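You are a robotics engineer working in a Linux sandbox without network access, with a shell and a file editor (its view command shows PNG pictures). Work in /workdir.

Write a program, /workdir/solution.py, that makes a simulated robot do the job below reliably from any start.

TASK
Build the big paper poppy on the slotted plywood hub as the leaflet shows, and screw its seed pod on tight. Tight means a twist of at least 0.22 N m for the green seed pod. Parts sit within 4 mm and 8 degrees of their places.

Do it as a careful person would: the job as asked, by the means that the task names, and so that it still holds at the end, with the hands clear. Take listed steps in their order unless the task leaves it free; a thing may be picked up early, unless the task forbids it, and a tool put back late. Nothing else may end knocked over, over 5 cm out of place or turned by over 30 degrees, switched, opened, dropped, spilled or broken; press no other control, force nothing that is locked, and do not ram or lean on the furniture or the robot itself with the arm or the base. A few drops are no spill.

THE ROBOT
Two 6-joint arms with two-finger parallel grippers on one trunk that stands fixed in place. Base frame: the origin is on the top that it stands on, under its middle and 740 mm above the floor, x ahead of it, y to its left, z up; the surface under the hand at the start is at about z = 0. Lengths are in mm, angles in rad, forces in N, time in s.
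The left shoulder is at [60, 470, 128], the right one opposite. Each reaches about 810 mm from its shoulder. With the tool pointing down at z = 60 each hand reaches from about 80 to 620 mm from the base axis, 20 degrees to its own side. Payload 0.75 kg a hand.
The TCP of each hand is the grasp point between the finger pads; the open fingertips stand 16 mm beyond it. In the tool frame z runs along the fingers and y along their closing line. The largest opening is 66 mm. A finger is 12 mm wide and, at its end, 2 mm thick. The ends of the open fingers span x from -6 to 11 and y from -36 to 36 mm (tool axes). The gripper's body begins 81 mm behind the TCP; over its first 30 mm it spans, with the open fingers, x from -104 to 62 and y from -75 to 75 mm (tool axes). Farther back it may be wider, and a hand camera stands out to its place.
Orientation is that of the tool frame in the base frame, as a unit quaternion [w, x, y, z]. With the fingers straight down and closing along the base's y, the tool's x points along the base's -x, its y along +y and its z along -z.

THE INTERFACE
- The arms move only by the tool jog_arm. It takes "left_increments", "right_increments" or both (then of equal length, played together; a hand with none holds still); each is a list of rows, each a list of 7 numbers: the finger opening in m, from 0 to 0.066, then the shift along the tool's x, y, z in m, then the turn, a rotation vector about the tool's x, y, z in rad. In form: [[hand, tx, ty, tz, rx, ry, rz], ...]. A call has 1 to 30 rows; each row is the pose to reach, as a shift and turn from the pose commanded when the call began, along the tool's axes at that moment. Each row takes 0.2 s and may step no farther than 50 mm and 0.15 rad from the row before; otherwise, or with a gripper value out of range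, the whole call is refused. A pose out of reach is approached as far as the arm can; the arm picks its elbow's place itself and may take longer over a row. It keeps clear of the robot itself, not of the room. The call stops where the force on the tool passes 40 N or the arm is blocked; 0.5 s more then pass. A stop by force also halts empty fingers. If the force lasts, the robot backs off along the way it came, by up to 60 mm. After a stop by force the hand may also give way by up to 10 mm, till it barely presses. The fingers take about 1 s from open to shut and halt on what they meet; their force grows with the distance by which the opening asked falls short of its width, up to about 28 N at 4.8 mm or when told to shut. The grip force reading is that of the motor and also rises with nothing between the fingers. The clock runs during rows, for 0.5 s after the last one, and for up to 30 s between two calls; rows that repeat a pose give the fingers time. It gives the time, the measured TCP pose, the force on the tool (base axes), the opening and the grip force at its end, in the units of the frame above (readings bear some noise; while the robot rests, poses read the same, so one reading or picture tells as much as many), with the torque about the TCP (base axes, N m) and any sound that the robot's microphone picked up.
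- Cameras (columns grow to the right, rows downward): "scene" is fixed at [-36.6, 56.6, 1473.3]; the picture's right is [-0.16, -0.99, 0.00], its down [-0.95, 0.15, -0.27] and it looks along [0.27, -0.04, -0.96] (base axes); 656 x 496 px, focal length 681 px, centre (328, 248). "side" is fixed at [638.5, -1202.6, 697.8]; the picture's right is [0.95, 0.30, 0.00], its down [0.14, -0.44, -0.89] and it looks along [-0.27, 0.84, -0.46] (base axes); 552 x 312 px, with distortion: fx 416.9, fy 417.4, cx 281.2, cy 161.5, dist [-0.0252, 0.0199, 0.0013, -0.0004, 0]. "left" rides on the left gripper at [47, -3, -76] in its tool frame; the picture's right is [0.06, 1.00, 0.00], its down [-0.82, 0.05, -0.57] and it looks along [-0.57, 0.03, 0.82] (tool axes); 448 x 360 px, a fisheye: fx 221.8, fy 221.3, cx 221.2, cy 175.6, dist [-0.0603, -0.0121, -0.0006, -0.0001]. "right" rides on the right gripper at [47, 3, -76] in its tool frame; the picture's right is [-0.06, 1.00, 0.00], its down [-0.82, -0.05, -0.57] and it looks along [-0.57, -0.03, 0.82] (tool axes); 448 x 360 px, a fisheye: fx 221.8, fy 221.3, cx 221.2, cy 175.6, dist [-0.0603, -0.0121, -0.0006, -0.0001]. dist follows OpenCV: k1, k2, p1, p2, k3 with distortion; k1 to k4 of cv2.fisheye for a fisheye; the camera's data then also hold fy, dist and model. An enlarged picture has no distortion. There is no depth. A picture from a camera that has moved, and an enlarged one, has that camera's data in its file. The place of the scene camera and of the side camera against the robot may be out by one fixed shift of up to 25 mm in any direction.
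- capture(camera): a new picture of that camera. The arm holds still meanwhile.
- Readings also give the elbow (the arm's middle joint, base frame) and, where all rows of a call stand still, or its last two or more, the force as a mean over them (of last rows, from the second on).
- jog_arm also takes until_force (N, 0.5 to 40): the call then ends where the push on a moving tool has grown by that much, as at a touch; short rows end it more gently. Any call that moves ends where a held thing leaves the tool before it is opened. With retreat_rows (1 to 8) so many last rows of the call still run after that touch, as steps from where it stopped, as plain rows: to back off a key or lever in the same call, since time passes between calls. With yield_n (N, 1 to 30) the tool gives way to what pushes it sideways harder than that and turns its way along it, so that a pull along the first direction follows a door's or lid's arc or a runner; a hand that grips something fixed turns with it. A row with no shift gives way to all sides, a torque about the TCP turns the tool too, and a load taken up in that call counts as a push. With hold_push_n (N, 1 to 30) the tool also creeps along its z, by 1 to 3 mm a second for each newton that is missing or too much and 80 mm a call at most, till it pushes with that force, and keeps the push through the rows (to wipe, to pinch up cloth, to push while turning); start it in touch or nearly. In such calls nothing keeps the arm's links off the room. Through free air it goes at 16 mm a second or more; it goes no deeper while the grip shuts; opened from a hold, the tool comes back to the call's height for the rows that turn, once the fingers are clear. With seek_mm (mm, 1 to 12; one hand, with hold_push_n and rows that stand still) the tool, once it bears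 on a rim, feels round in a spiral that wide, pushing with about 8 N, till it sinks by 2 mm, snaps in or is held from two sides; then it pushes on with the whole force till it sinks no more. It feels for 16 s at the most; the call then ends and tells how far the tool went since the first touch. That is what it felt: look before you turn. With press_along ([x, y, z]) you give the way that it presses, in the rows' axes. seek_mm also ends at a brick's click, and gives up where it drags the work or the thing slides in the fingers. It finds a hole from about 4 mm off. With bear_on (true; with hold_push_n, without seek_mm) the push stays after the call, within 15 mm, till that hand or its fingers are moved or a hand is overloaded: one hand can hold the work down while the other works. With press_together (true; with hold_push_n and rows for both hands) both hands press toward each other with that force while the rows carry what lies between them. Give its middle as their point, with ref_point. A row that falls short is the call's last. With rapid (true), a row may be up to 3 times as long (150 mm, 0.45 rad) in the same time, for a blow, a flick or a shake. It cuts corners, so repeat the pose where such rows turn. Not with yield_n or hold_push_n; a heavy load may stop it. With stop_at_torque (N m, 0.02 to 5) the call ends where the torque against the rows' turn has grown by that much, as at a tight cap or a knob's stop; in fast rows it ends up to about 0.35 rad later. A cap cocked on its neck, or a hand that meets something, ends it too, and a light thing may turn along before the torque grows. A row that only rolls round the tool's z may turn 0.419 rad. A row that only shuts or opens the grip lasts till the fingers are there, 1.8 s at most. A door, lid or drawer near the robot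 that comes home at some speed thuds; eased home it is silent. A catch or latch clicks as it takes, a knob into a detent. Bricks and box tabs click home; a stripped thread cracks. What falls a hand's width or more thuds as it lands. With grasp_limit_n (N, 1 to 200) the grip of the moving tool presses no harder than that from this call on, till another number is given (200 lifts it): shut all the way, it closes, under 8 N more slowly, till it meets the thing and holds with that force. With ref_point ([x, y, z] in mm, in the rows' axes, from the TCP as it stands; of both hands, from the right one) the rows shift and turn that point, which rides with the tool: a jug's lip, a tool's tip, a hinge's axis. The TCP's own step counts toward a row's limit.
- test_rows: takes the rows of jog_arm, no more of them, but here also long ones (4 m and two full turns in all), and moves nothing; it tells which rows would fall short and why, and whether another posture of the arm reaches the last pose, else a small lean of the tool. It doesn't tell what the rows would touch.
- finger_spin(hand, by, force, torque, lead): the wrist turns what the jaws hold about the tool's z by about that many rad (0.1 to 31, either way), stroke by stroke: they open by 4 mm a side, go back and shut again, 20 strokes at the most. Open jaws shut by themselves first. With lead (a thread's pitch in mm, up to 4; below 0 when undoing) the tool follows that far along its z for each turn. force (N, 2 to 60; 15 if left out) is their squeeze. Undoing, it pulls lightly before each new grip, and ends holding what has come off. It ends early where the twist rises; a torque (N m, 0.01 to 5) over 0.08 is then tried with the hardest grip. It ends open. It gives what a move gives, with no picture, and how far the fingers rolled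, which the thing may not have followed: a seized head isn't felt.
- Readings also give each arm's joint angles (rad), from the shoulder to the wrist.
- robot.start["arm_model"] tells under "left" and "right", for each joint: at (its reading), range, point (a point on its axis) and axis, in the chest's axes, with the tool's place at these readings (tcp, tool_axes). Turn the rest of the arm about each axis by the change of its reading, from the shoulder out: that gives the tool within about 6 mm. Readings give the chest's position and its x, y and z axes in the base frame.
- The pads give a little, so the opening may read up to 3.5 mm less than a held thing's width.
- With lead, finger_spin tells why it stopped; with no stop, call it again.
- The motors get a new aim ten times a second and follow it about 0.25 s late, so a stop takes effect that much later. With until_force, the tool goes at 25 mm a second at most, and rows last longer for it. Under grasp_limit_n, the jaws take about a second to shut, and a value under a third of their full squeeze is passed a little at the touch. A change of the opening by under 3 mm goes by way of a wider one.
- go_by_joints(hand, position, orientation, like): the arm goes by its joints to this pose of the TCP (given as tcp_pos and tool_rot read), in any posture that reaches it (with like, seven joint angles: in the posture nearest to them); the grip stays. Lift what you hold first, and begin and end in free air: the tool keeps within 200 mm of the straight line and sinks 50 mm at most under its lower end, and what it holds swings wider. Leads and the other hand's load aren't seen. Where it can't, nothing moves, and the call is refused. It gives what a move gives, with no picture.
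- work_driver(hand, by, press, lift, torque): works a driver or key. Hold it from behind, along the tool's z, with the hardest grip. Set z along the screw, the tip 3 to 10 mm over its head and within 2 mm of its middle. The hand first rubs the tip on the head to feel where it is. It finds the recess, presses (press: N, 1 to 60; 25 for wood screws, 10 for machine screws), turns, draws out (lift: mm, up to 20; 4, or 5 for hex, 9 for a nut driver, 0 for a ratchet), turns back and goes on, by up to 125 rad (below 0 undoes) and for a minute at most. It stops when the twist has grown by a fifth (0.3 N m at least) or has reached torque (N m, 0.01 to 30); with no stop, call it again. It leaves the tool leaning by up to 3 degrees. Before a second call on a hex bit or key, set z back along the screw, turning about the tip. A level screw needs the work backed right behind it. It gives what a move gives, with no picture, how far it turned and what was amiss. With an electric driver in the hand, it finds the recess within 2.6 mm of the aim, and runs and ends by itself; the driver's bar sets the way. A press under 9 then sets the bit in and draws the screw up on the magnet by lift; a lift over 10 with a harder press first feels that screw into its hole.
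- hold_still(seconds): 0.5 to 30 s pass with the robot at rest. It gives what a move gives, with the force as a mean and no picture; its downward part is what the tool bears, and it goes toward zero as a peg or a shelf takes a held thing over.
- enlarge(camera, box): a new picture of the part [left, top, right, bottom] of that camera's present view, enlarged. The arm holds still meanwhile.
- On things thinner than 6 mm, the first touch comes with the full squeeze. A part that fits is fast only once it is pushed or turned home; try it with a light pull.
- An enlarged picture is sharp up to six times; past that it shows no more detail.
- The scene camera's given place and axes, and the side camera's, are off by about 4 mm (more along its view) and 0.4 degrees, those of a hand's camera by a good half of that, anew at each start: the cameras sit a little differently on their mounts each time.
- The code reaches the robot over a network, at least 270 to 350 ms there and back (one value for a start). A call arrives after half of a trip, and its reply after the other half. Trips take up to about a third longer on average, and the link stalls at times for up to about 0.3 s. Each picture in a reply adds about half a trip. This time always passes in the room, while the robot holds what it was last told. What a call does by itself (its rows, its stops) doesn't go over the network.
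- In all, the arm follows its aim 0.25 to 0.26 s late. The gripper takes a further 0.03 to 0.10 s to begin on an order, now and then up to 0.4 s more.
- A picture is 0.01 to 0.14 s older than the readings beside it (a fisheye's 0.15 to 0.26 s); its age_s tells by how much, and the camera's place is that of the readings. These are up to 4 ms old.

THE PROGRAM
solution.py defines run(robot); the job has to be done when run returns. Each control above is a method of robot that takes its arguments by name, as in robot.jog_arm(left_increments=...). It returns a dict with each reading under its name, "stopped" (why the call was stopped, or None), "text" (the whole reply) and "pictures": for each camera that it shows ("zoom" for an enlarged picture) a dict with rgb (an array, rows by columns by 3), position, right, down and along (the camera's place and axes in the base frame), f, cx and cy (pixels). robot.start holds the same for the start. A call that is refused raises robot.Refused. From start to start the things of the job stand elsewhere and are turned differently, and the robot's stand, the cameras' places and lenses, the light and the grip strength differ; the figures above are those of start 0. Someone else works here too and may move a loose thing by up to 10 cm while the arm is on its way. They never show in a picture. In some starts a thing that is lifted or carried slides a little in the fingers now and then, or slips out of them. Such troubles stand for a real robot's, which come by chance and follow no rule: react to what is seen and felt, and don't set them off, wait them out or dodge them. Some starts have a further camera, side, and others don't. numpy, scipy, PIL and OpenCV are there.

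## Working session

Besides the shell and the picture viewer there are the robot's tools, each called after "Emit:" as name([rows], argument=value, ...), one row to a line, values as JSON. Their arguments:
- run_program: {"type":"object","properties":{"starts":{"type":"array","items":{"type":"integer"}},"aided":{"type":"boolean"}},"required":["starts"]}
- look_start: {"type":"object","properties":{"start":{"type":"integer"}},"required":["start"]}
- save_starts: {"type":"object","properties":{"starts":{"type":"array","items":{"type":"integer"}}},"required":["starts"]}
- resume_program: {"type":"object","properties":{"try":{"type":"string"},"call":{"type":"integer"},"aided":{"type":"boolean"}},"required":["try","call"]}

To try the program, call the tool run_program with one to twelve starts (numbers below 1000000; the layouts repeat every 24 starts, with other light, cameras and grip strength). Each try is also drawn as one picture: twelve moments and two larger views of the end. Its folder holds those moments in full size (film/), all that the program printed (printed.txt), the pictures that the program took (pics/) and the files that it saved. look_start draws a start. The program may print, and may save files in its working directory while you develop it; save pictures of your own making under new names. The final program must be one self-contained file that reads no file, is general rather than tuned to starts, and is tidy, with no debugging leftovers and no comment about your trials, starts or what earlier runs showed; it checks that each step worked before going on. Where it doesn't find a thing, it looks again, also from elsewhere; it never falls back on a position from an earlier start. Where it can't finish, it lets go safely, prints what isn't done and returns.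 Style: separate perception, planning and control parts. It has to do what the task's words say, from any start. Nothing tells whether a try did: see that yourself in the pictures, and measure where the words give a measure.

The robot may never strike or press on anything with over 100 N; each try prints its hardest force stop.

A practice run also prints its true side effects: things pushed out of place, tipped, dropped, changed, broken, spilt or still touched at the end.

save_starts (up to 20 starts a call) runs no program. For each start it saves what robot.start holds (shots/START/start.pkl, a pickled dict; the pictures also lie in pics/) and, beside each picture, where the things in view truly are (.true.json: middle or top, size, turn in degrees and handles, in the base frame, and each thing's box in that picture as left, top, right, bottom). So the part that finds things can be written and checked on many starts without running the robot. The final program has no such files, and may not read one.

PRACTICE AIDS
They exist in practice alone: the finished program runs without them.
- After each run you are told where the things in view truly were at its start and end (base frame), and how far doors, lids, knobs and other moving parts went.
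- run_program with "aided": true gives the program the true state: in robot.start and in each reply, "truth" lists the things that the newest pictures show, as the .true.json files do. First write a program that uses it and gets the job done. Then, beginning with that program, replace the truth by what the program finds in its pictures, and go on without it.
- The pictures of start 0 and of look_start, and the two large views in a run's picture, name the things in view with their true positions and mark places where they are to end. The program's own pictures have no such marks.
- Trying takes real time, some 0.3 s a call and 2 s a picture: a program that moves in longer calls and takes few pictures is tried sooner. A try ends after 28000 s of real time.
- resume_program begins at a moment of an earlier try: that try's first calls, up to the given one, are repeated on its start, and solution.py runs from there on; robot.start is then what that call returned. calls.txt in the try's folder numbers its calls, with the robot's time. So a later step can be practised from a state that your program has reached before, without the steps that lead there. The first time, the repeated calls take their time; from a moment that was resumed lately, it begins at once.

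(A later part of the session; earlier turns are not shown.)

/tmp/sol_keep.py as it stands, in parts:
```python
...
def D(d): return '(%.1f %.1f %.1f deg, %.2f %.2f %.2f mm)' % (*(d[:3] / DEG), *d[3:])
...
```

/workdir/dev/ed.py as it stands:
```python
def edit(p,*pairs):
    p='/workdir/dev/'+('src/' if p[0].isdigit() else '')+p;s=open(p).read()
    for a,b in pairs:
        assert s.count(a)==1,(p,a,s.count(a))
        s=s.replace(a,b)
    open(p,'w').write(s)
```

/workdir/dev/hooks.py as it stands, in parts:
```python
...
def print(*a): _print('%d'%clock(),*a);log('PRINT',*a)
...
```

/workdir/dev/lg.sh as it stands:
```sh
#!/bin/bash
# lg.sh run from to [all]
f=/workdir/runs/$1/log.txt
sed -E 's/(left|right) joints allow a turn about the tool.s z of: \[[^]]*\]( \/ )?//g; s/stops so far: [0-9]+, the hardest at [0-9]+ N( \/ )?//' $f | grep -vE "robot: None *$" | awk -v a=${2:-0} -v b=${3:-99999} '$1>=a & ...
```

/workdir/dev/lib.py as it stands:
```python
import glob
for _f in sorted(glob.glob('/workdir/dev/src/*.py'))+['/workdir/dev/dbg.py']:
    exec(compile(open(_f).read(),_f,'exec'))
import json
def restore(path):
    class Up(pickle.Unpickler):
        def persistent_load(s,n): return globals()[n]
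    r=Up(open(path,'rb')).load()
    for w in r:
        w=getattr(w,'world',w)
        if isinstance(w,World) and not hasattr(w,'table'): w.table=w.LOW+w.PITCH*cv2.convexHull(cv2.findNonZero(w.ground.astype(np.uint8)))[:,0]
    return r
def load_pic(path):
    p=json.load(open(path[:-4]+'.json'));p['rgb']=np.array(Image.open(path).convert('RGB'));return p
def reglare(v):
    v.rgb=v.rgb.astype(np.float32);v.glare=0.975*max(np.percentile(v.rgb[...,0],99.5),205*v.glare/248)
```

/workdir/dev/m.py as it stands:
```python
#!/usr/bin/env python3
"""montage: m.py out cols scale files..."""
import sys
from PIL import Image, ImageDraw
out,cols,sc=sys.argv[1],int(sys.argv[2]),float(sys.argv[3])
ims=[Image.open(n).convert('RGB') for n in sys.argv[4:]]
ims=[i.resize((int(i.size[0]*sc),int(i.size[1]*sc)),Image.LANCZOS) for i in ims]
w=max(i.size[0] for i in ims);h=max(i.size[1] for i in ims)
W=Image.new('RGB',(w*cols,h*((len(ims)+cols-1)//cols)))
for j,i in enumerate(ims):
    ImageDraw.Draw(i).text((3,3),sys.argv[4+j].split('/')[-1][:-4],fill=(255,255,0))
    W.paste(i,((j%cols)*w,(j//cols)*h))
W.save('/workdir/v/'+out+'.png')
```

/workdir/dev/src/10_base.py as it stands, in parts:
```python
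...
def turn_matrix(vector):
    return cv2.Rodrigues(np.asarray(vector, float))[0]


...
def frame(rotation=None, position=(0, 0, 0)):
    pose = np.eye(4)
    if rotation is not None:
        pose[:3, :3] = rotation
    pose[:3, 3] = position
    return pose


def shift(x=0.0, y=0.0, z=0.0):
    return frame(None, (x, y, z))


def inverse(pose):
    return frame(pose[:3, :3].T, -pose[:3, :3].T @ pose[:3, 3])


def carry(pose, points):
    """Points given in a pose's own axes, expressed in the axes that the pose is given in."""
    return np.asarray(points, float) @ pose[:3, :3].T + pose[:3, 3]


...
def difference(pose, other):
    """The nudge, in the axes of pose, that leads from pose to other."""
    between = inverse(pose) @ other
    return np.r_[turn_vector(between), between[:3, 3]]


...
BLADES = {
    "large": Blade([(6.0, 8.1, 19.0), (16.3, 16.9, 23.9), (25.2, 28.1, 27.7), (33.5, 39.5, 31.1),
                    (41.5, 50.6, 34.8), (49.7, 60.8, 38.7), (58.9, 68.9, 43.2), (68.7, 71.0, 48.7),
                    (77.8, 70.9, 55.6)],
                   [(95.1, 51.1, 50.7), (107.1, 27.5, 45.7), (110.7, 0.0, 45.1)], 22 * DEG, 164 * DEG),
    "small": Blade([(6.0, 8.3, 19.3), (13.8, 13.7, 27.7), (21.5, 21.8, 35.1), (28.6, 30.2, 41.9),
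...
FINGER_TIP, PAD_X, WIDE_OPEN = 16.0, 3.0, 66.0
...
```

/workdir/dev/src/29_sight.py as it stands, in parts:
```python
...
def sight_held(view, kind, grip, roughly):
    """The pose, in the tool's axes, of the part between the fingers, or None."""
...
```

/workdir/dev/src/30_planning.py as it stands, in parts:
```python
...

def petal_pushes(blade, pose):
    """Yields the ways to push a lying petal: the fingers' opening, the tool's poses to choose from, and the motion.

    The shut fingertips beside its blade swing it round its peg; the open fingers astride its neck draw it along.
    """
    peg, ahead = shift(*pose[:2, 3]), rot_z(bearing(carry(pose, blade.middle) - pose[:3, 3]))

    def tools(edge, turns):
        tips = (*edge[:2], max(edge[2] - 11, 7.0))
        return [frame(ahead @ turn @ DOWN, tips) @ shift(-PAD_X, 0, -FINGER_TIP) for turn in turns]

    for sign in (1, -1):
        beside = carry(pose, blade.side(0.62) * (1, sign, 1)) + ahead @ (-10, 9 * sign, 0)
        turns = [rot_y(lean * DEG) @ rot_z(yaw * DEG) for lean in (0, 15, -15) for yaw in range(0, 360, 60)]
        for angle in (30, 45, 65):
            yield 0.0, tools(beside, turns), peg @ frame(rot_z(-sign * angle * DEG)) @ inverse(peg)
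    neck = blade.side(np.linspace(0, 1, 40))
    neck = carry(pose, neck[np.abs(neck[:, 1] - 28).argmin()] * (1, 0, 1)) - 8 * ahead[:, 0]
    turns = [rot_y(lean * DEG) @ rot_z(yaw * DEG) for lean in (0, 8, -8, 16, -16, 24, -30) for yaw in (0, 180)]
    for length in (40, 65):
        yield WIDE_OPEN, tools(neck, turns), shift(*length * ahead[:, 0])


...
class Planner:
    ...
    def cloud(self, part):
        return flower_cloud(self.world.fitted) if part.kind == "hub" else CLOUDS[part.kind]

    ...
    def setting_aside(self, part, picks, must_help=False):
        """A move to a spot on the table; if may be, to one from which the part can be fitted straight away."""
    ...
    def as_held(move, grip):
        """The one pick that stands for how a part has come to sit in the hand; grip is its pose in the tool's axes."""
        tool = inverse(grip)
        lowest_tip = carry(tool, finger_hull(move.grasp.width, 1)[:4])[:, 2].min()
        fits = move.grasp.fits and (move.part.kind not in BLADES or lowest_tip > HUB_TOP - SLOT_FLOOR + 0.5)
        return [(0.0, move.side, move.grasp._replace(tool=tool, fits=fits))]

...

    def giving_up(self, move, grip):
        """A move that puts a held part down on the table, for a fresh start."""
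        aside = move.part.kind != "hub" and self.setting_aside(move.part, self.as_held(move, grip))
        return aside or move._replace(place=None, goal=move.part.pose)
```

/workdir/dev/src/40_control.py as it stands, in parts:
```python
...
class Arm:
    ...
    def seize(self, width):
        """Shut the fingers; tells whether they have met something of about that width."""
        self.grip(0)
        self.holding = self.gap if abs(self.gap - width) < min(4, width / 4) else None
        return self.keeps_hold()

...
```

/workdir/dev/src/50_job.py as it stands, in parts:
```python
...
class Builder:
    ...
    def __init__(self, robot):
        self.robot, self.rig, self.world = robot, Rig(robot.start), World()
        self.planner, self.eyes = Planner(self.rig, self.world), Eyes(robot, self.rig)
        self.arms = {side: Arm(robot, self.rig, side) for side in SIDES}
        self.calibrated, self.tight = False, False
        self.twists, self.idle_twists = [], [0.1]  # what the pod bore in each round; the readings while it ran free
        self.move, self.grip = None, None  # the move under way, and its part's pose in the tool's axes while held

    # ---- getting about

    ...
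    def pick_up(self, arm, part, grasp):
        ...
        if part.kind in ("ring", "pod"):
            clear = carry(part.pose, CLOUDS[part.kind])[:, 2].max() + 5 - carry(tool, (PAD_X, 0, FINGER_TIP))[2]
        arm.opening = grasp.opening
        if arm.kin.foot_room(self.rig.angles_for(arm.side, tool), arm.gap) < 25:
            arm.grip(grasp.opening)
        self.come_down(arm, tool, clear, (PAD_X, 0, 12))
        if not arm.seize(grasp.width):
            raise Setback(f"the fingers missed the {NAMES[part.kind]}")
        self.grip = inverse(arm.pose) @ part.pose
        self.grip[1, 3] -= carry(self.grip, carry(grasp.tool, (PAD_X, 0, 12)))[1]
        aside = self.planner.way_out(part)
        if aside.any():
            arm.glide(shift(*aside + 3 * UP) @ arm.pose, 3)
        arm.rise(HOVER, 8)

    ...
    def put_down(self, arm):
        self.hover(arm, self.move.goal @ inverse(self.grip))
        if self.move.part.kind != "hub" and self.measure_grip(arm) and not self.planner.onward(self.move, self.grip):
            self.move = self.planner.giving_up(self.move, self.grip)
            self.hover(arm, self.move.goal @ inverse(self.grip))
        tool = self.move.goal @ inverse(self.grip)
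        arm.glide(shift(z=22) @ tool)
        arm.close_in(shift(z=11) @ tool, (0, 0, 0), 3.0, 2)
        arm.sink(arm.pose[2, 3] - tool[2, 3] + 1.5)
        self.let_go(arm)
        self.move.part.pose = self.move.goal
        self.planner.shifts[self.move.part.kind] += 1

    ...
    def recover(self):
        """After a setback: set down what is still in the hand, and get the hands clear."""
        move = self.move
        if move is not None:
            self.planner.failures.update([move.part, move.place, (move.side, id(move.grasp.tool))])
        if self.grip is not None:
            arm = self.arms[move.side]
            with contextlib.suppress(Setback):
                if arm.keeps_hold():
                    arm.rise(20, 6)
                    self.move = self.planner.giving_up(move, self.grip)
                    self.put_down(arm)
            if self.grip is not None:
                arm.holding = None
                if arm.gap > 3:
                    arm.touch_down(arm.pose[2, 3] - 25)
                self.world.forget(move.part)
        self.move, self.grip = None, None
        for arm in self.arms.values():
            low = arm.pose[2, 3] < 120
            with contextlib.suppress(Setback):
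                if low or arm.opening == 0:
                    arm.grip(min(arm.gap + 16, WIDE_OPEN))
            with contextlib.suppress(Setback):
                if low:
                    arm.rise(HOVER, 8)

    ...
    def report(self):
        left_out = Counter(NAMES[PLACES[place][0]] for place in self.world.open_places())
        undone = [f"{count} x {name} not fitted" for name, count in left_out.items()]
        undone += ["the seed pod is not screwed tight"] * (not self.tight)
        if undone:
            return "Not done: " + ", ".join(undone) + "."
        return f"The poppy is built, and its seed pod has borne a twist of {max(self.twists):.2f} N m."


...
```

```bash
cd /workdir/dev; ./lg.sh 049_start254 660 860 all | grep " f[0-9]"; sed -n 1,161p src/29_sight.py
```

```text
 665     f136_sight_petal sh0.93/113 [177.4 -351.4 6.0 | yaw -30.4 tilt 46.4] d (1.0 0.4 0.1 deg, -1.05 1.16 1.98 mm)
 665     f137_sight_petal sh0.64/73 [176.0 -350.3 15.4 | yaw -25.1 tilt 127.0] d (-0.7 -1.7 0.1 deg, 2.21 -0.42 -1.08 mm)
 665     f138_sight_petal sh0.52/63 [174.0 -355.1 1.4 | yaw -46.2 tilt 43.9] d (0.7 2.3 0.7 deg, -1.00 -0.55 0.41 mm)
 665     f139_sight_petal sh0.53/64 [174.0 -355.1 1.2 | yaw -46.1 tilt 43.8] d (0.7 2.2 0.7 deg, -1.05 -0.54 0.31 mm)
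 665     f140_sight_petal sh0.59/69 [177.2 -353.4 21.9 | yaw -47.8 tilt 142.6] d (-2.1 -1.1 -1.1 deg, -0.97 -1.80 2.34 mm)
 671     f141_pick_up sh0.96/86 [175.8 -350.6 4.4 | yaw -30.4 tilt 46.0] d (0.4 -0.7 0.4 deg, -0.49 -1.31 -1.94 mm)
 712     f143_sight_petal sh0.95/115 [169.3 -353.1 5.9 | yaw -11.4 tilt 46.4] d (1.3 0.2 0.1 deg, -1.19 1.69 2.42 mm)
 712     f144_sight_petal sh0.65/75 [167.9 -352.3 15.0 | yaw -4.0 tilt 126.3] d (-2.0 0.6 0.6 deg, 0.67 -2.15 0.57 mm)
 712     f145_sight_petal sh0.50/61 [167.5 -358.3 1.4 | yaw -26.9 tilt 43.4] d (0.9 1.8 0.6 deg, -0.42 -0.11 -0.84 mm)
 712     f146_sight_petal sh0.50/61 [167.5 -358.3 1.4 | yaw -26.8 tilt 43.4] d (0.7 1.9 0.9 deg, -0.33 -0.20 -0.84 mm)
 712     f147_sight_petal sh0.63/73 [170.7 -354.7 20.3 | yaw -30.4 tilt 143.0] d (-3.3 -1.5 0.4 deg, -1.64 -3.93 3.70 mm)
 723     f148_pick_up sh0.97/91 [169.0 -353.2 5.8 | yaw -12.1 tilt 45.7] d (-0.2 -0.7 -0.2 deg, -0.21 -0.16 -0.12 mm)
 740     f149_held (0.9 -28.3 0.7 deg, 16.08 0.78 3.80 mm)
 740     f150_held None
 790     f151_held (0.2 3.7 0.5 deg, -2.43 0.20 -2.44 mm)
 790     f152_held (0.1 -1.2 -0.0 deg, -0.20 0.77 -0.27 mm)
 831     f154_sight_petal sh1.00/118 [164.1 -357.2 4.7 | yaw 6.3 tilt 45.5] d (0.8 -0.0 0.0 deg, -0.78 0.64 0.58 mm)
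 831     f155_sight_petal sh0.70/83 [164.4 -357.6 13.8 | yaw 2.9 tilt 140.3] d (-1.1 0.7 -0.1 deg, 0.59 0.52 -1.39 mm)
 831     f156_sight_petal sh0.49/58 [165.0 -360.5 6.0 | yaw -13.5 tilt 40.9] d (3.3 -0.4 0.9 deg, -0.75 1.68 1.28 mm)
 831     f157_sight_petal sh0.48/57 [165.0 -360.5 6.0 | yaw -13.7 tilt 41.0] d (3.3 -0.4 0.8 deg, -0.78 1.77 1.33 mm)
 831     f158_sight_petal sh0.47/56 [164.2 -361.8 27.2 | yaw -10.6 tilt 142.7] d (-1.3 -1.8 -3.0 deg, -1.66 -0.61 1.29 mm)
 837     f159_pick_up sh0.98/93 [163.5 -358.2 4.9 | yaw 6.0 tilt 45.7] d (-0.1 0.3 -0.5 deg, -0.63 -0.88 0.29 mm)
 853     f160_held (-15.6 -3.9 -0.1 deg, 0.63 -7.91 -0.64 mm)
 853     f161_held (-0.5 0.4 0.2 deg, -0.39 0.18 1.04 mm)


HEIGHTS = {"ring": RING_TOP, "pod": POD_TOP}
LEVEL = 0.002  # how far a thing that lies flat may seem to be tilted, in rad


def refine(view, outline, pose, doubt, reach):
    """Fit an outline that is already within reach mm of its edges."""
    reaches = [step for step in (8, 6, 4, 3, 2, 1.4, 1, 0.7, 0.5) if step <= reach] + [0.5]
    return align(view, outline, pose, doubt, reaches)


def fit_petal(view, kind, guesses, doubt):
    """A petal's full pose from rough ones: first by its colours alone, then by its edges."""
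    flat = plain(view)
    rough = max((align(flat, OUTLINES[kind], guess, doubt, (14, 11, 8, 6, 4, 3, 2, 2)) for guess in guesses),
                key=lambda fit: fit.count)
    return refine(view, OUTLINES[kind], rough.pose, np.multiply(doubt, 0.5), 2)


def fit_supported(view, kind, pose):
    """A petal's pose, given a rough one and that it rests on the table, in a socket or in a slot."""
    axes = np.kron(np.eye(2), pose[:3, :3])

    def prior(level, turn, sideways):
        return axes.T @ np.diag(1 / np.square([level, level, turn, sideways, sideways, 2.0])) @ axes
    outline = resting_outline(kind, pose)
    rough = align(plain(view), outline, pose, prior(0.01, 0.15, 10), (14, 11, 8, 6, 4, 3, 2, 2))
    return refine(view, outline, rough.pose, prior(0.025, 0.05, 4), 3)


def has_moved(view, figure, pose):
    """Whether a view belies that a thing is still at some pose."""
    chart = Chart.around(view, pose[:3, 3], 220)
    here, around = chart.match(figure, pose, 4), chart.match(figure, pose, 30)
    return here.clash > 0.25 or around.score > here.score + 0.12


def sight_flower(view, world, reach, doubt):
    """The hub's pose, within reach mm of where it is thought to be, or None."""
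    pose, figure = world.hub.pose, flower_figure(world.fitted)
    if reach > 6:
        chart = world.off_boards(world.unexplained(Chart.around(view, pose[:3, 3], reach + 190, HUB_TOP), world.hub))
        match = chart.search(figure, [pose @ turn for turn in headings((0, 0, 0), 24, 6)], reach, (-3, -1.5, 0, 1.5, 3))
        pose, reach = match.pose, 4
    fit = refine(view, flower_outline(world.fitted), pose, doubt, reach)
    return fit if fit.share > 0.6 and fit.count > 25 else None


def sight_propped(view, world):
    """The hub's best fit near where it is thought to be, raised or tilted as it is when it rests on something."""
    chart = world.unexplained(Chart.around(view, world.hub.pose[:3, 3], 240, HUB_TOP), world.hub)
    poses = [world.hub.pose @ turn for turn in headings((0, 0, 0), 24, 6)]
    rough = chart.search(flower_figure(world.fitted), poses, 50).pose
    top, outline = carry(rough, (0, 0, HUB_TOP)), flower_outline(world.fitted)
    cell, turns = chart.cells(top[None])[0], [np.zeros(3), *circle(9 * DEG, 0, 6)]
    guesses = [frame(turn_matrix(turn) @ rot_z(heading(rough)), chart.point(cell, HUB_TOP + rise)) @ shift(z=-HUB_TOP)
               for turn in turns for rise in (10, 22)]
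    return max((refine(view, outline, guess, (0.15, 0.15, 0.1, 8, 8, 10), 6) for guess in guesses),
               key=lambda fit: fit.share)


def sight_petal(view, chart, world, part):
    """The best of a petal's fits either way up, resting as usual or leaning on something."""
    kind, blade = part.kind, BLADES[part.kind]
    found = [match.pose for other, match in search_petals(chart) if other == kind] or [part.pose]
    pose = min(found, key=lambda pose: np.linalg.norm(carry(pose, blade.middle) - carry(part.pose, blade.middle)))
    rolls = [shift(*blade.middle) @ frame(rot_x(roll * DEG)) @ shift(*-blade.middle) for roll in (0, -14, 14)]
    doubt = (0.3, 0.3, 0.2, 15, 15, 15)
    guesses = [chart.match(FIGURES[kind], part.pose, 40).pose] + [pose @ roll for roll in rolls]
    free = fit_petal(view, kind, guesses, doubt)
    flipped = fit_petal(view, kind, [blade.laid(pose, True) @ roll for roll in rolls], doubt)
    fits = [(0.0, fit_supported(view, kind, world.supported(kind, rough))) for rough in (pose, free.pose)]
    fits += [(0.04, free), (0.04, fit_supported(view, kind, blade.laid(flipped.pose, True))), (0.08, flipped)]
    return max(fits, key=lambda entry: entry[1].share + entry[1].count / 400 - entry[0])[1]


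def shows_its_marks(view, kind, pose):
    """Whether the face toward the camera is as it should be: the pod's dark star and the ring's anthers are on top."""
    sight = unit(carry(inverse(pose), view.pose[:3, 3]) - (0, 0, HEIGHTS[kind] / 2))
    on_top = sight[2] > 0
    points = circle(24 if kind == "ring" else 8, (HEIGHTS[kind] - 1) * on_top, 90)
    red, green, blue = view.colours(view.project(carry(pose, points))[None])[0].T
    marked = red - blue > 35 if kind == "ring" else green < 0.7 * np.percentile(green, 88)
    return abs(sight[2]) < 0.15 or (marked.mean() > 0.15) == on_top


def sight_round(view, kind, pose):
    """The fit of the ring or the pod near a rough pose: standing level if it does, and else in any attitude."""
    fit = refine(view, OUTLINES[kind], pose, (LEVEL, LEVEL, LEVEL, 5, 5, 5), 4)
    if fit.share > 0.8 and shows_its_marks(view, kind, fit.pose):
        return fit
    middle, fits = shift(z=HEIGHTS[kind] / 2), [(0.0, fit)]
    pitches = (30, 90, 150) if kind == "pod" else (20, 45, 150)
    guesses = [pose @ middle @ frame(rot_z(yaw * DEG) @ rot_y(pitch * DEG)) @ inverse(middle)
               for pitch, yaw in [(180, 0), *itertools.product(pitches, range(0, 360, 30))]]
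    if kind == "ring":
        guesses += search_anthers(Chart.around(view, pose[:3, 3], 60, pose[2, 3] + RING_TOP, 0.7))[:12]
    for guess in guesses:
        handicap, slant, depth = (0.04, LEVEL, 5) if guess is guesses[0] else (0.08, 0.3, 15)
        doubt = (slant, slant, LEVEL, depth, depth, depth)
        fits.append((handicap, align(view, OUTLINES[kind], guess, doubt, (6, 4, 3, 2, 1, 0.5, 0.5))))
    return max(fits, key=lambda entry: entry[1].share - entry[0] + shows_its_marks(view, kind, entry[1].pose))[1]


def sight_loose(view, world, part):
    """A loose part's pose in a close view of the place where it is thought to be, or None."""
    chart = Chart.around(view, part.pose[:3, 3], 230)
    if part.kind in BLADES:
        fit = sight_petal(view, world.unexplained(chart, part), world, part)
    else:
        pose = world.spot_round(chart, part.kind, part.pose[:3, 3], 130, part)
        fit = pose is not None and sight_round(view, part.kind, pose)
    return fit if fit and fit.share > 0.55 else None


def sight_held(view, kind, grip, roughly):
    """The pose, in the tool's axes, of the part between the fingers, or None."""
    if kind not in BLADES:
        fit = refine(view, OUTLINES[kind], view.tool @ grip, (0.02, 0.02, LEVEL, 3, 3, 2), 4 if roughly else 2)
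    elif roughly:
        pads = carry(inverse(grip), (PAD_X, 0, 10))
        lever = np.block([[np.eye(3), np.zeros((3, 3))], [np.cross(np.eye(3), pads).T, np.eye(3)]])
        prior = lever.T @ np.diag(1 / np.square([0.04, 0.08, 0.04, 2.0, 1.0, 2.0])) @ lever
        swings = [shift(*pads) @ frame(rot_y(angle * DEG)) @ shift(*-pads)
                  for angle in (0, -9, 9, -18, 18, -30, 30, 45)]
        fits = [refine(view, OUTLINES[kind], view.tool @ grip @ swing, prior, 4) for swing in swings]
        fit = max(fits, key=lambda fit: fit.share + fit.count / 200 + 0.1 * (fit is fits[0]))
    else:
        fit = refine(view, OUTLINES[kind], view.tool @ grip, (0.01, 0.015, 0.01, 1, 1, 1), 1.4)
    return inverse(view.tool) @ fit.pose if fit.share > 0.55 and fit.count > 15 else None


def sight_fitted(view, world, place, height=POD_TRAVEL):
    """The pose of the part in a place on the flower, or None; a pod is expected at some height above its seat."""
    kind, pose = RESTING[place]
    doubt = (0.03, 0.05, 0.02, 0.7, 0.7, 5) if kind in BLADES else (0.01, 0.01, LEVEL, 0.5, 0.5, 5)
    guess = world.hub.pose @ pose @ shift(z=height * (kind == "pod"))
    fit = refine(view, fitted_outline(place, world.fitted), guess, doubt, 3)
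    return fit.pose if fit.share > (0.55 if kind in BLADES else 0.4) else None


def is_home(place, pose):
    """Whether a part at this pose in the hub's frame is fitted; ring and pod only have to be on the stud."""
    miss = difference(RESTING[place][1], pose)
    highest = POD_TRAVEL + 3 if place in ("ring", "pod") else 3.0
    return np.linalg.norm(miss[:3]) < 3.5 * DEG and np.linalg.norm(miss[3:5]) < 2.5 and -2.5 < miss[5] < highest


def cover_part(view, kind, pose):
    for patch in FIGURES[kind]:
        view.cover(carry(pose, patch.points), patch.convex, 1.0 if patch.convex else 3.0)


def arm_hulls(kinematics, angles):
    """Convex clouds that take in an arm's foot, links and hand."""
    shoulder, elbow, wrist = kinematics.joints_at(angles)
    ball = np.r_[drum(42, -35, 35, 8), circle(55, 0, 8)]
    hand = carry(kinematics.forward(angles), np.r_[HAND_CORNERS, finger_hull(WIDE_OPEN, 1), finger_hull(WIDE_OPEN, -1)])
    return [drum(ARM_FOOT, 0, 20) + shoulder * (1, 1, 0), np.r_[ball + shoulder, ball + elbow],
            np.r_[ball + elbow, ball + wrist], hand]
```

```bash
cd /workdir; P=runs/049_start254; python3 dev/m.py a 3 0.55 $P/f148_pick_up.jpg $P/f149_held.jpg $P/f150_held.jpg $P/f151_held.jpg $P/f160_held.jpg $P/f161_held.jpg; ls $P/*.pkl | grep -E "held1[456]|state03[57]|state04"
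```

```text
runs/049_start254/held148.pkl
runs/049_start254/held149.pkl
runs/049_start254/held150.pkl
runs/049_start254/held151.pkl
runs/049_start254/held159.pkl
runs/049_start254/held160.pkl
runs/049_start254/held168.pkl
runs/049_start254/held169.pkl
runs/049_start254/state0355.pkl
runs/049_start254/state0377.pkl
runs/049_start254/state0421.pkl
runs/049_start254/state0445.pkl
runs/049_start254/state0480.pkl
```

View /workdir/v/a.png

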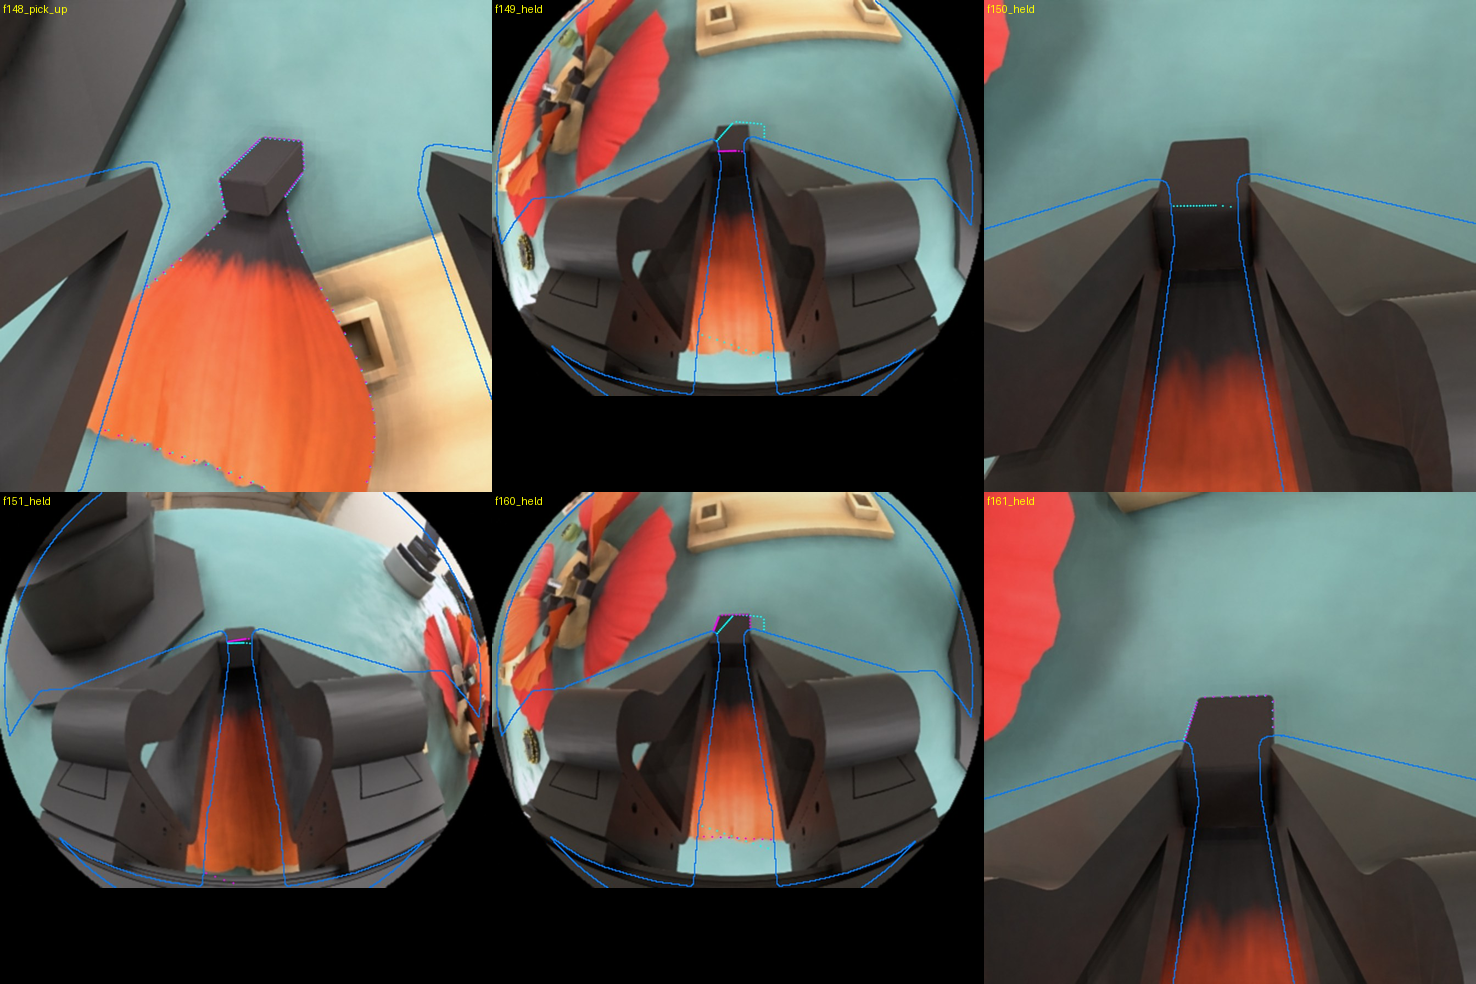

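```bash
cd /workdir/dev; grep -n "^def \|^[A-Z_, ]* = " src/10_base.py | head -70; sed -n '/^def turn_matrix/,/^def distance/p' src/10_base.py | head -70; python3 -c "import scipy; print(scipy.__version__)"; grep -h "  gap" ../runs/049_*/log.txt | awk '{print $3}' | sort -n | tr '\n' ' '
```

```text
25:DEG = np.pi / 180
26:UP = np.array([0.0, 0.0, 1.0])
27:SIDES = ("left", "right")
30:def rot_x(angle):
35:def rot_y(angle):
40:def rot_z(angle):
45:def turn_matrix(vector):
49:def turn_vector(matrix):
53:def frame(rotation=None, position=(0, 0, 0)):
61:def shift(x=0.0, y=0.0, z=0.0):
65:def inverse(pose):
69:def carry(pose, points):
74:def nudge(step):
79:def difference(pose, other):
85:def distance(pose, other):
89:def bearing(vector):
93:def heading(pose):
97:def tilt(pose):
101:def wrap(angle, period=2 * np.pi):
105:def unit(vectors):
109:def circle(radius, height, count=24):
114:def drum(radius, low, high, count=24):
118:def rectangle(half_x, half_y, height=0.0):
123:def block(low, high, pitch=1e9):
129:DOWN = rot_y(np.pi)  # the tool's axes with the fingers straight down
132:HUB_RADIUS, HUB_TOP, FLOWER_RADIUS = 68.0, 20.0, 166.0
133:BOSS_RADIUS, BOSS_TOP = 12.0, 38.0
134:STUD_RADIUS, STUD_TOP = 4.0, 60.0
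135:SLOT_HALF, SLOT_FLOOR, SLOT_PITCH = np.array([6.3, 8.3]), 4.0, 3.7 * DEG
136:SLOTS = [frame(rot_z(k * np.pi / 4)) @ shift(x=28.0 if k % 2 else 52.0, z=SLOT_FLOOR) for k in range(8)]
137:SLOTS_FOR = {"large": (0, 2, 4, 6), "small": (1, 3, 5, 7)}
140:PEG_HALF, PEG_HEIGHT, PEG_BEVEL = np.array([6.0, 8.0]), 33.0, 0.7
141:PEG_CORNERS = block((*-PEG_HALF, 0), (*PEG_HALF, PEG_HEIGHT))
144:RING_RADIUS, RING_CORE, RING_TOP, RING_HOLE = 29.0, 17.3, 12.0, 4.6
145:ANTHERS = np.r_[circle(23.2, 12.8), circle(27.7, 9.3)]
146:POD_RADIUS, POD_TOP, POD_TRAVEL, THREAD_PITCH = 17.0, 30.0, 8.3, 1.25
147:POD_PROFILE = ((14.9, 0.0), (14.9, 12.0), (15.4, 11.0), (16.4, 13.0), (17.0, 19.0), (16.7, 25.0), (14.0, 28.2))
150:BOARD_HALVES, BOARD_TOP = ((111.0, 98.0), (94.0, 89.0)), 12.0
151:SOCKET_INSET, SOCKET_HALF, SOCKET_TOP, SOCKET_PITCH = 25.0, 14.0, 27.0, 5 * DEG
154:LEAFLET_HALF, LEAFLET_HEIGHT, LEAFLET_LEAN = 210.0, 265.0, 27 * DEG
155:POLE_RADIUS, POLE_FOOT, ARM_FOOT = 22.0, 52.0, 112.0
200:BLADES = {
212:def is_propped(hub):
217:def stands(kind, pose):
222:def rest_pitch(kind):
226:def askew(kind, pose):
231:def overturned(kind, pose):
252:PLACES = {**{slot: (kind, SLOTS[slot]) for kind, slots in SLOTS_FOR.items() for slot in slots},
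255:RESTING = {place: (kind, pose @ frame(rot_y(SLOT_PITCH * (kind in BLADES)))) for place, (kind, pose) in PLACES.items()}
257:FINGER_TIP, PAD_X, WIDE_OPEN = 16.0, 3.0, 66.0
258:HAND_BOXES = np.array([((-24, -76, -100), (24, 76, -70)),      # the rail
263:HAND_CORNERS = np.concatenate([block(*box) for box in HAND_BOXES])
266:def finger_hull(opening, sign):
def turn_matrix(vector):
    return cv2.Rodrigues(np.asarray(vector, float))[0]


def turn_vector(matrix):
    return Rotation.from_matrix(matrix[:3, :3]).as_rotvec()


def frame(rotation=None, position=(0, 0, 0)):
    pose = np.eye(4)
    if rotation is not None:
        pose[:3, :3] = rotation
    pose[:3, 3] = position
    return pose


def shift(x=0.0, y=0.0, z=0.0):
    return frame(None, (x, y, z))


def inverse(pose):
    return frame(pose[:3, :3].T, -pose[:3, :3].T @ pose[:3, 3])


def carry(pose, points):
    """Points given in a pose's own axes, expressed in the axes that the pose is given in."""
    return np.asarray(points, float) @ pose[:3, :3].T + pose[:3, 3]


def nudge(step):
    """The pose for six small numbers: a rotation vector, then a shift."""
    return frame(turn_matrix(step[:3]), step[3:])


def difference(pose, other):
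    """The nudge, in the axes of pose, that leads from pose to other."""
    between = inverse(pose) @ other
    return np.r_[turn_vector(between), between[:3, 3]]


def distance(pose, other):
1.16.1
14.70 14.70 14.70 14.70 14.70 14.80 14.80 14.80 14.80 14.80 14.80 14.80 14.80 14.80 14.90 14.90 14.90 14.90 14.90 15.00 15.00 15.00 15.00 15.00 15.00 15.10 15.20 15.20 15.40 15.40 15.60 15.80 16.60 16.80 17.00 19.20 19.80 19.90 20.30 23.10 23.10 23.30 32.20 32.20 32.20 32.20 32.30 32.30 32.30 32.30 32.30 32.30 32.30 32.40 32.40 32.40 32.40 32.50 32.50 32.50 32.50 32.50 32.50 32.50 32.60 32.60 32.60 32.60 32.60 32.60 32.60 32.70 32.70 32.70 32.80 54.30 55.50 55.60 55.90 55.90 56.00 
```

```bash
cd /workdir/dev; sed -n 100,128p src/10_base.py; cat > /tmp/e.py <<'EOF'
from ed import edit
edit('src/30_planning.py',
('''def petal_pushes(blade, pose):''',
'''def squared(grip):
    """A petal's pose in the tool's axes once the pads have turned its peg's flat sides square to them."""
    side, pads = grip[:3, 1] * np.sign(grip[1, 1]), shift(PAD_X, 0, 12)
    turn = np.cross(side, (0, 1, 0)) / np.sinc(np.arccos(min(side[1], 1)) / np.pi)
    return pads @ frame(turn_matrix(turn)) @ inverse(pads) @ grip


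def petal_pushes(blade, pose):'''),
('''    def giving_up(self, move, grip):
        """A move that puts a held part down on the table, for a fresh start."""
        aside = move.part.kind != "hub" and self.setting_aside(move.part, self.as_held(move, grip))
        return aside or move._replace(place=None, goal=move.part.pose)''',
'''    def giving_up(self, move, grip, taken_at):
        """A move that puts a held part down for a fresh start; if no spot will do, from where the hand took it."""
        aside = move.part.kind != "hub" and self.setting_aside(move.part, self.as_held(move, grip))
        before, after = (carry(pose, self.cloud(move.part))[:, 2].min() for pose in (move.part.pose, taken_at @ grip))
        return aside or move._replace(place=None, goal=shift(z=max(before - after, 0)) @ taken_at @ grip)'''))
edit('src/50_job.py',
('''        self.move, self.grip = None, None  # the move under way, and its part's pose in the tool's axes while held
''','''        self.move, self.grip = None, None  # the move under way, and its part's pose in the tool's axes while held
        self.taken_at = None  # the tool's pose when it took that part
'''),
('''        self.grip = inverse(arm.pose) @ part.pose
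        self.grip[1, 3] -= carry(self.grip, carry(grasp.tool, (PAD_X, 0, 12)))[1]
''','''        grip = inverse(arm.pose) @ part.pose
        grip[1, 3] -= carry(grip, carry(grasp.tool, (PAD_X, 0, 12)))[1]
        self.grip, self.taken_at = squared(grip) if petal else grip, arm.pose
'''),
('''            self.move = self.planner.giving_up(self.move, self.grip)
''','''            self.move = self.planner.giving_up(self.move, self.grip, self.taken_at)
'''),
('''self.planner.giving_up(move, self.grip)''','''self.planner.giving_up(move, self.grip, self.taken_at)'''))
edit('src/40_control.py',
('''        self.holding = self.gap if abs(self.gap - width) < min(4, width / 4) else None''',
'''        self.holding = min(self.gap, width) if abs(self.gap - width) < min(4, width / 4) else None'''))
EOF
PYTHONPATH=.:$PYTHONPATH python3 /tmp/e.py
cat > t_sq.py <<'EOF'
exec(open('lib.py').read())
import glob,sys
for run in ('049_start254','049_start230','049_start206'):
    for f in sorted(glob.glob(f'../runs/{run}/held*.pkl')):
        v,kind,grip,roughly,_=restore(f)
        if kind not in BLADES or not roughly: continue
        v.rgb=v.rgb.astype(np.float32)
        g=squared(grip);d=difference(grip,g)
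        a=sight_held(v,kind,grip,True);b=sight_held(v,kind,g,True)
        print(run[-3:],f[-7:-4],'sq %.1f'%np.degrees(np.linalg.norm(d[:3])),'old',None if a is None else D(difference(g,a)),'new',None if b is None else D(difference(g,b)))
EOF
python3 t_sq.py
```

```text
def wrap(angle, period=2 * np.pi):
    return (angle + period / 2) % period - period / 2


def unit(vectors):
    return vectors / np.maximum(np.linalg.norm(vectors, axis=-1, keepdims=True), 1e-9)


def circle(radius, height, count=24):
    angles = np.arange(count) * 2 * np.pi / count
    return np.c_[radius * np.cos(angles), radius * np.sin(angles), np.full(count, float(height))]


def drum(radius, low, high, count=24):
    return np.r_[circle(radius, low, count), circle(radius, high, count)]


def rectangle(half_x, half_y, height=0.0):
    return np.array([(half_x, half_y, height), (-half_x, half_y, height),
                     (-half_x, -half_y, height), (half_x, -half_y, height)])


def block(low, high, pitch=1e9):
    """A grid of points that fills a box, its corners included."""
    axes = [np.linspace(a, b, int((b - a) / pitch) + 2) if b > a else [a] for a, b in zip(low, high)]
    return np.stack(np.meshgrid(*axes, indexing="ij"), -1).reshape(-1, 3).astype(float)


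254 027 sq 0.5 old (-0.3 -1.5 -0.7 deg, 2.52 -0.10 -3.14 mm) new (-0.3 -1.5 -0.7 deg, 2.53 -0.09 -3.17 mm)
254 040 sq 0.3 old (0.1 -0.9 0.3 deg, 1.42 0.03 -1.24 mm) new (0.1 -0.6 0.2 deg, 1.31 0.02 -1.07 mm)
254 065 sq 0.1 old (0.4 -1.4 0.3 deg, 2.89 0.27 -4.45 mm) new (0.5 -1.4 0.3 deg, 2.90 0.28 -4.47 mm)
254 079 sq 0.1 old (-0.1 -0.2 -0.4 deg, -0.19 -0.00 -1.30 mm) new (-0.1 -0.2 -0.5 deg, -0.18 -0.00 -1.31 mm)
254 092 sq 0.4 old (-0.3 -1.5 -0.6 deg, 0.91 -0.10 -0.86 mm) new (-0.4 -1.5 -0.6 deg, 0.86 -0.10 -0.77 mm)
254 105 sq 0.1 old (-0.0 -1.4 -0.6 deg, 1.00 0.00 -1.12 mm) new (0.0 -1.4 -0.6 deg, 0.99 0.01 -1.10 mm)
254 119 sq 0.1 old (0.1 -0.0 -0.1 deg, -0.56 0.24 -0.75 mm) new (0.1 -0.0 -0.1 deg, -0.56 0.24 -0.75 mm)
254 128 sq 0.1 old (-0.6 -1.4 -0.2 deg, 1.49 -0.05 -1.22 mm) new (-0.6 -1.4 -0.2 deg, 1.50 -0.04 -1.25 mm)
254 148 sq 19.3 old (19.8 -28.2 -4.1 deg, 16.08 8.50 5.36 mm) new (0.8 -6.3 0.8 deg, 2.40 0.87 -1.49 mm)
254 150 sq 20.0 old (18.4 3.6 -7.7 deg, -1.66 9.53 -0.84 mm) new (0.0 8.6 2.8 deg, -2.36 0.13 -2.81 mm)
254 159 sq 19.2 old (3.6 -3.9 -0.8 deg, 0.65 2.04 -1.82 mm) new (2.5 -4.4 -0.9 deg, 0.41 1.92 -1.21 mm)
254 168 sq 0.0 old (-0.2 -4.0 0.1 deg, 1.27 -0.06 -1.77 mm) new (-0.2 -4.0 0.0 deg, 1.25 -0.07 -1.75 mm)
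230 025 sq 0.3 old (0.9 -2.0 0.1 deg, 2.40 0.31 -2.33 mm) new (0.9 -2.0 0.2 deg, 2.38 0.32 -2.30 mm)
230 038 sq 0.0 old (-0.5 -0.8 0.1 deg, 0.97 -0.39 -1.51 mm) new (-0.5 -0.8 0.1 deg, 0.99 -0.39 -1.53 mm)
230 057 sq 0.2 old (0.0 -2.4 0.8 deg, 3.80 -0.03 -5.35 mm) new (0.0 -2.4 0.7 deg, 3.82 -0.03 -5.38 mm)
230 060 sq 0.4 old (0.1 -0.7 0.3 deg, 0.38 0.10 -0.68 mm) new (0.1 -0.7 0.2 deg, 0.39 0.10 -0.70 mm)
230 074 sq 0.1 old (0.0 0.2 -0.3 deg, 0.46 -0.06 -1.03 mm) new (0.0 0.2 -0.3 deg, 0.45 -0.06 -1.01 mm)
230 088 sq 0.3 old (0.2 -1.2 -0.4 deg, 0.84 0.18 -1.56 mm) new (0.2 -1.2 -0.4 deg, 0.80 0.18 -1.48 mm)
230 101 sq 0.2 old (0.4 -1.0 0.8 deg, 0.21 0.34 -2.00 mm) new (0.5 -1.0 0.8 deg, 0.18 0.34 -1.94 mm)
230 115 sq 0.1 old (-0.2 -0.8 -0.1 deg, 1.25 0.13 -1.06 mm) new (-0.2 -0.8 -0.1 deg, 1.26 0.13 -1.06 mm)
230 124 sq 0.4 old (-0.7 -2.6 0.4 deg, 2.96 -0.15 -2.97 mm) new (-0.7 -2.6 0.4 deg, 2.97 -0.15 -2.98 mm)
230 151 sq 19.1 old (20.1 -28.1 -3.6 deg, 15.11 9.04 5.81 mm) new (1.1 -2.9 0.0 deg, 0.03 1.05 -2.29 mm)
230 153 sq 20.2 old (18.7 1.8 -8.1 deg, -1.08 8.99 1.30 mm) new (-0.3 12.8 0.8 deg, -2.41 -0.15 -2.65 mm)
230 162 sq 19.1 old (19.5 -27.8 -4.0 deg, 15.44 8.66 5.78 mm) new (2.5 -3.9 -0.2 deg, -0.39 2.12 -0.47 mm)
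230 164 sq 19.8 old (20.0 1.9 -7.7 deg, -2.10 10.98 0.59 mm) new (-0.1 12.9 0.3 deg, -11.03 0.32 2.28 mm)
230 173 sq 19.5 old (9.1 -0.9 1.0 deg, 0.22 1.43 -0.26 mm) new (1.2 -1.5 -1.4 deg, 0.34 0.70 -0.55 mm)
230 182 sq 0.5 old (-0.0 -1.3 -0.1 deg, 0.24 0.05 -1.38 mm) new (-0.1 -1.3 -0.1 deg, 0.23 0.04 -1.34 mm)
206 021 sq 0.2 old (0.5 -1.4 -0.0 deg, 1.32 0.22 -1.37 mm) new (0.6 -1.5 0.1 deg, 1.39 0.24 -1.51 mm)
206 035 sq 0.1 old (-0.5 -0.4 -0.1 deg, 0.57 -0.43 -0.92 mm) new (-0.5 -0.4 -0.1 deg, 0.54 -0.43 -0.85 mm)
206 056 sq 0.3 old (-0.8 -1.8 -0.4 deg, 3.76 -0.31 -3.40 mm) new (-0.8 -1.8 -0.4 deg, 3.79 -0.33 -3.45 mm)
206 069 sq 0.1 old (0.1 -0.2 -0.7 deg, 0.48 -0.09 -1.98 mm) new (0.2 -0.2 -0.6 deg, 0.45 -0.07 -1.95 mm)
206 084 sq 0.3 old (-0.3 -1.4 -0.1 deg, 0.28 -0.04 -1.97 mm) new (-0.3 -1.4 -0.1 deg, 0.28 -0.04 -1.97 mm)
206 097 sq 0.2 old (0.9 -1.0 0.7 deg, 0.30 0.36 -2.49 mm) new (0.9 -1.0 0.7 deg, 0.29 0.36 -2.48 mm)
206 111 sq 0.3 old (-0.2 -0.2 -0.6 deg, 0.03 0.09 -1.32 mm) new (-0.2 -0.2 -0.5 deg, 0.03 0.10 -1.32 mm)
206 120 sq 0.2 old (-0.5 -1.5 0.2 deg, 1.34 -0.25 -0.87 mm) new (-0.4 -1.6 0.3 deg, 1.37 -0.22 -0.94 mm)
206 140 sq 19.4 old None new (0.4 -7.5 -0.0 deg, 2.34 0.26 -1.23 mm)
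206 142 sq 20.1 old (19.6 1.9 -7.8 deg, -1.40 9.96 -0.60 mm) new (-0.4 7.1 1.4 deg, -2.33 -0.64 -2.21 mm)
206 151 sq 19.4 old (20.6 -26.5 -3.6 deg, 13.75 9.76 5.15 mm) new (2.3 -4.1 -0.7 deg, 0.14 2.05 -2.49 mm)
206 153 sq 20.7 old (19.1 1.5 -7.3 deg, -1.06 10.72 -1.30 mm) new (-0.2 10.2 0.9 deg, -8.38 0.01 0.50 mm)
206 162 sq 0.4 old (-1.2 0.2 0.1 deg, -0.54 -0.60 0.89 mm) new (-1.0 0.2 0.1 deg, -0.55 -0.57 0.90 mm)
206 171 sq 0.1 old (-1.1 -2.2 0.7 deg, 0.65 -0.53 -1.23 mm) new (-1.1 -2.1 0.8 deg, 0.60 -0.51 -1.13 mm)
```

```bash
cd /workdir/dev; cat t_twist.py; for r in ../runs/04[0-79]_start*; do [ -f $r/log.txt ] && grep -H "PRELOAD\|has borne" $r/printed.txt | sed 's/..\/runs\///; s/\/printed.txt//; s/The poppy is built, and its seed pod has borne a//' | tr '\n' ' ' && echo -n "grip " && grep "  gap" $r/log.txt | tail -1 | awk '{print $4}'; done 2>/dev/null | grep twist | cut -c1-200 | tail -40; tail -3 ../runs/048_start210/calls.txt
```

```text
import glob,re,numpy as np
for f in sorted(glob.glob('/workdir/runs/03[1-7]_*/log.txt')+glob.glob('/workdir/runs/04*/log.txt')):
    seq=[];mz=[];g=0
    for l in open(f):
        m=re.search(r'pod height (\S+) \[.*?yaw (\S+) tilt.*T\[\S+ \S+ (\S+) \| yaw (\S+)',l)
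        if m: seq.append((float(m[1]),(float(m[2])-float(m[4])),max(mz,default=0),float(m[3])));mz=[]
        m=re.search(r'roll 0.16.*Mz (\S+)',l)
        if m: mz.append(float(m[1]))
        m=re.search(r'gap \S+ (\S+)',l)
        if m: g=float(m[1])
    if len(seq)<5: continue
    a0=seq[0][1]
    print(f[14:-8],'grip %.0f'%g,'z0',seq[0][3],' '.join('%.0f%s'%((a-a0)%360,'(%.2f)'%m if m else '') for h,a,m,z in seq[1:])[:170])
044_start72:1363  twist of 0.48 N m. grip 33.40
044_start73:1272  twist of 0.42 N m. grip 28.30
044_start74:1525  twist of 0.47 N m. grip 33.10
044_start76:1064  twist of 0.41 N m. grip 32.80
044_start77:1449  twist of 0.30 N m. grip 19.90
044_start78:1072  twist of 0.48 N m. grip 33.30
044_start80:1244  twist of 0.43 N m. grip 31.10
044_start81:1166  twist of 0.44 N m. grip 33.00
044_start83:1197  twist of 0.40 N m. grip 33.20
044_start84:1103  twist of 0.40 N m. grip 29.40
044_start85:1204  twist of 0.36 N m. grip 33.70
044_start89:1071  twist of 0.34 N m. grip 30.40
045_start17:1693  twist of 0.27 N m. grip 24.50
045_start18:1242  twist of 0.34 N m. grip 23.10
045_start48:1216  twist of 0.39 N m. 045_start48:1290 PRELOAD undo [-0.36, -0.36, -0.32, -0.24, -0.17, -0.13] undone 66 beyond seat stop 7.2 grip 24.60
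045_start75:1110  twist of 0.48 N m. 045_start75:1185 PRELOAD undo [-0.45, -0.44, -0.42, -0.36, -0.21, -0.09] undone 66 beyond seat stop 12.3 grip 32.80
045_start77:1270  twist of 0.30 N m. grip 20.50
045_start79:1174  twist of 0.43 N m. 045_start79:1257 PRELOAD undo [-0.44, -0.34, -0.26, -0.22, -0.16, -0.13] undone 68 beyond seat stop 8.0 grip 33.00
045_start82:1343  twist of 0.38 N m. grip 24.90
045_start86:1179  twist of 0.51 N m. 045_start86:1255 PRELOAD undo [-0.49, -0.47, -0.4, -0.29, -0.19, -0.12] undone 67 beyond seat stop 10.4 grip 33.00
045_start87:1265  twist of 0.34 N m. 045_start87:1340 PRELOAD undo [-0.29, -0.34, -0.47, -0.49, -0.45, -0.09] undone 56 beyond seat stop 11.9 grip 23.80
045_start88:1363  twist of 0.33 N m. grip 20.10
045_start94:1086  twist of 0.37 N m. 045_start94:1160 PRELOAD undo [-0.37, -0.29, -0.24, -0.23, -0.14, -0.07] undone 69 beyond seat stop 6.2 grip 29.60
045_start95:1053  twist of 0.46 N m. 045_start95:1126 PRELOAD undo [-0.5, -0.4, -0.33, -0.24, -0.22, -0.1] undone 68 beyond seat stop 12.2 grip 33.20
049_start206:1404  twist of 0.47 N m. grip 32.90
049_start230:1490  twist of 0.39 N m. grip 25.30
049_start254:1284  twist of 0.33 N m. grip 26.10
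760 1396.4 s jog_arm
761 1401.2 s jog_arm
762 1402.3 s go_by_joints
```

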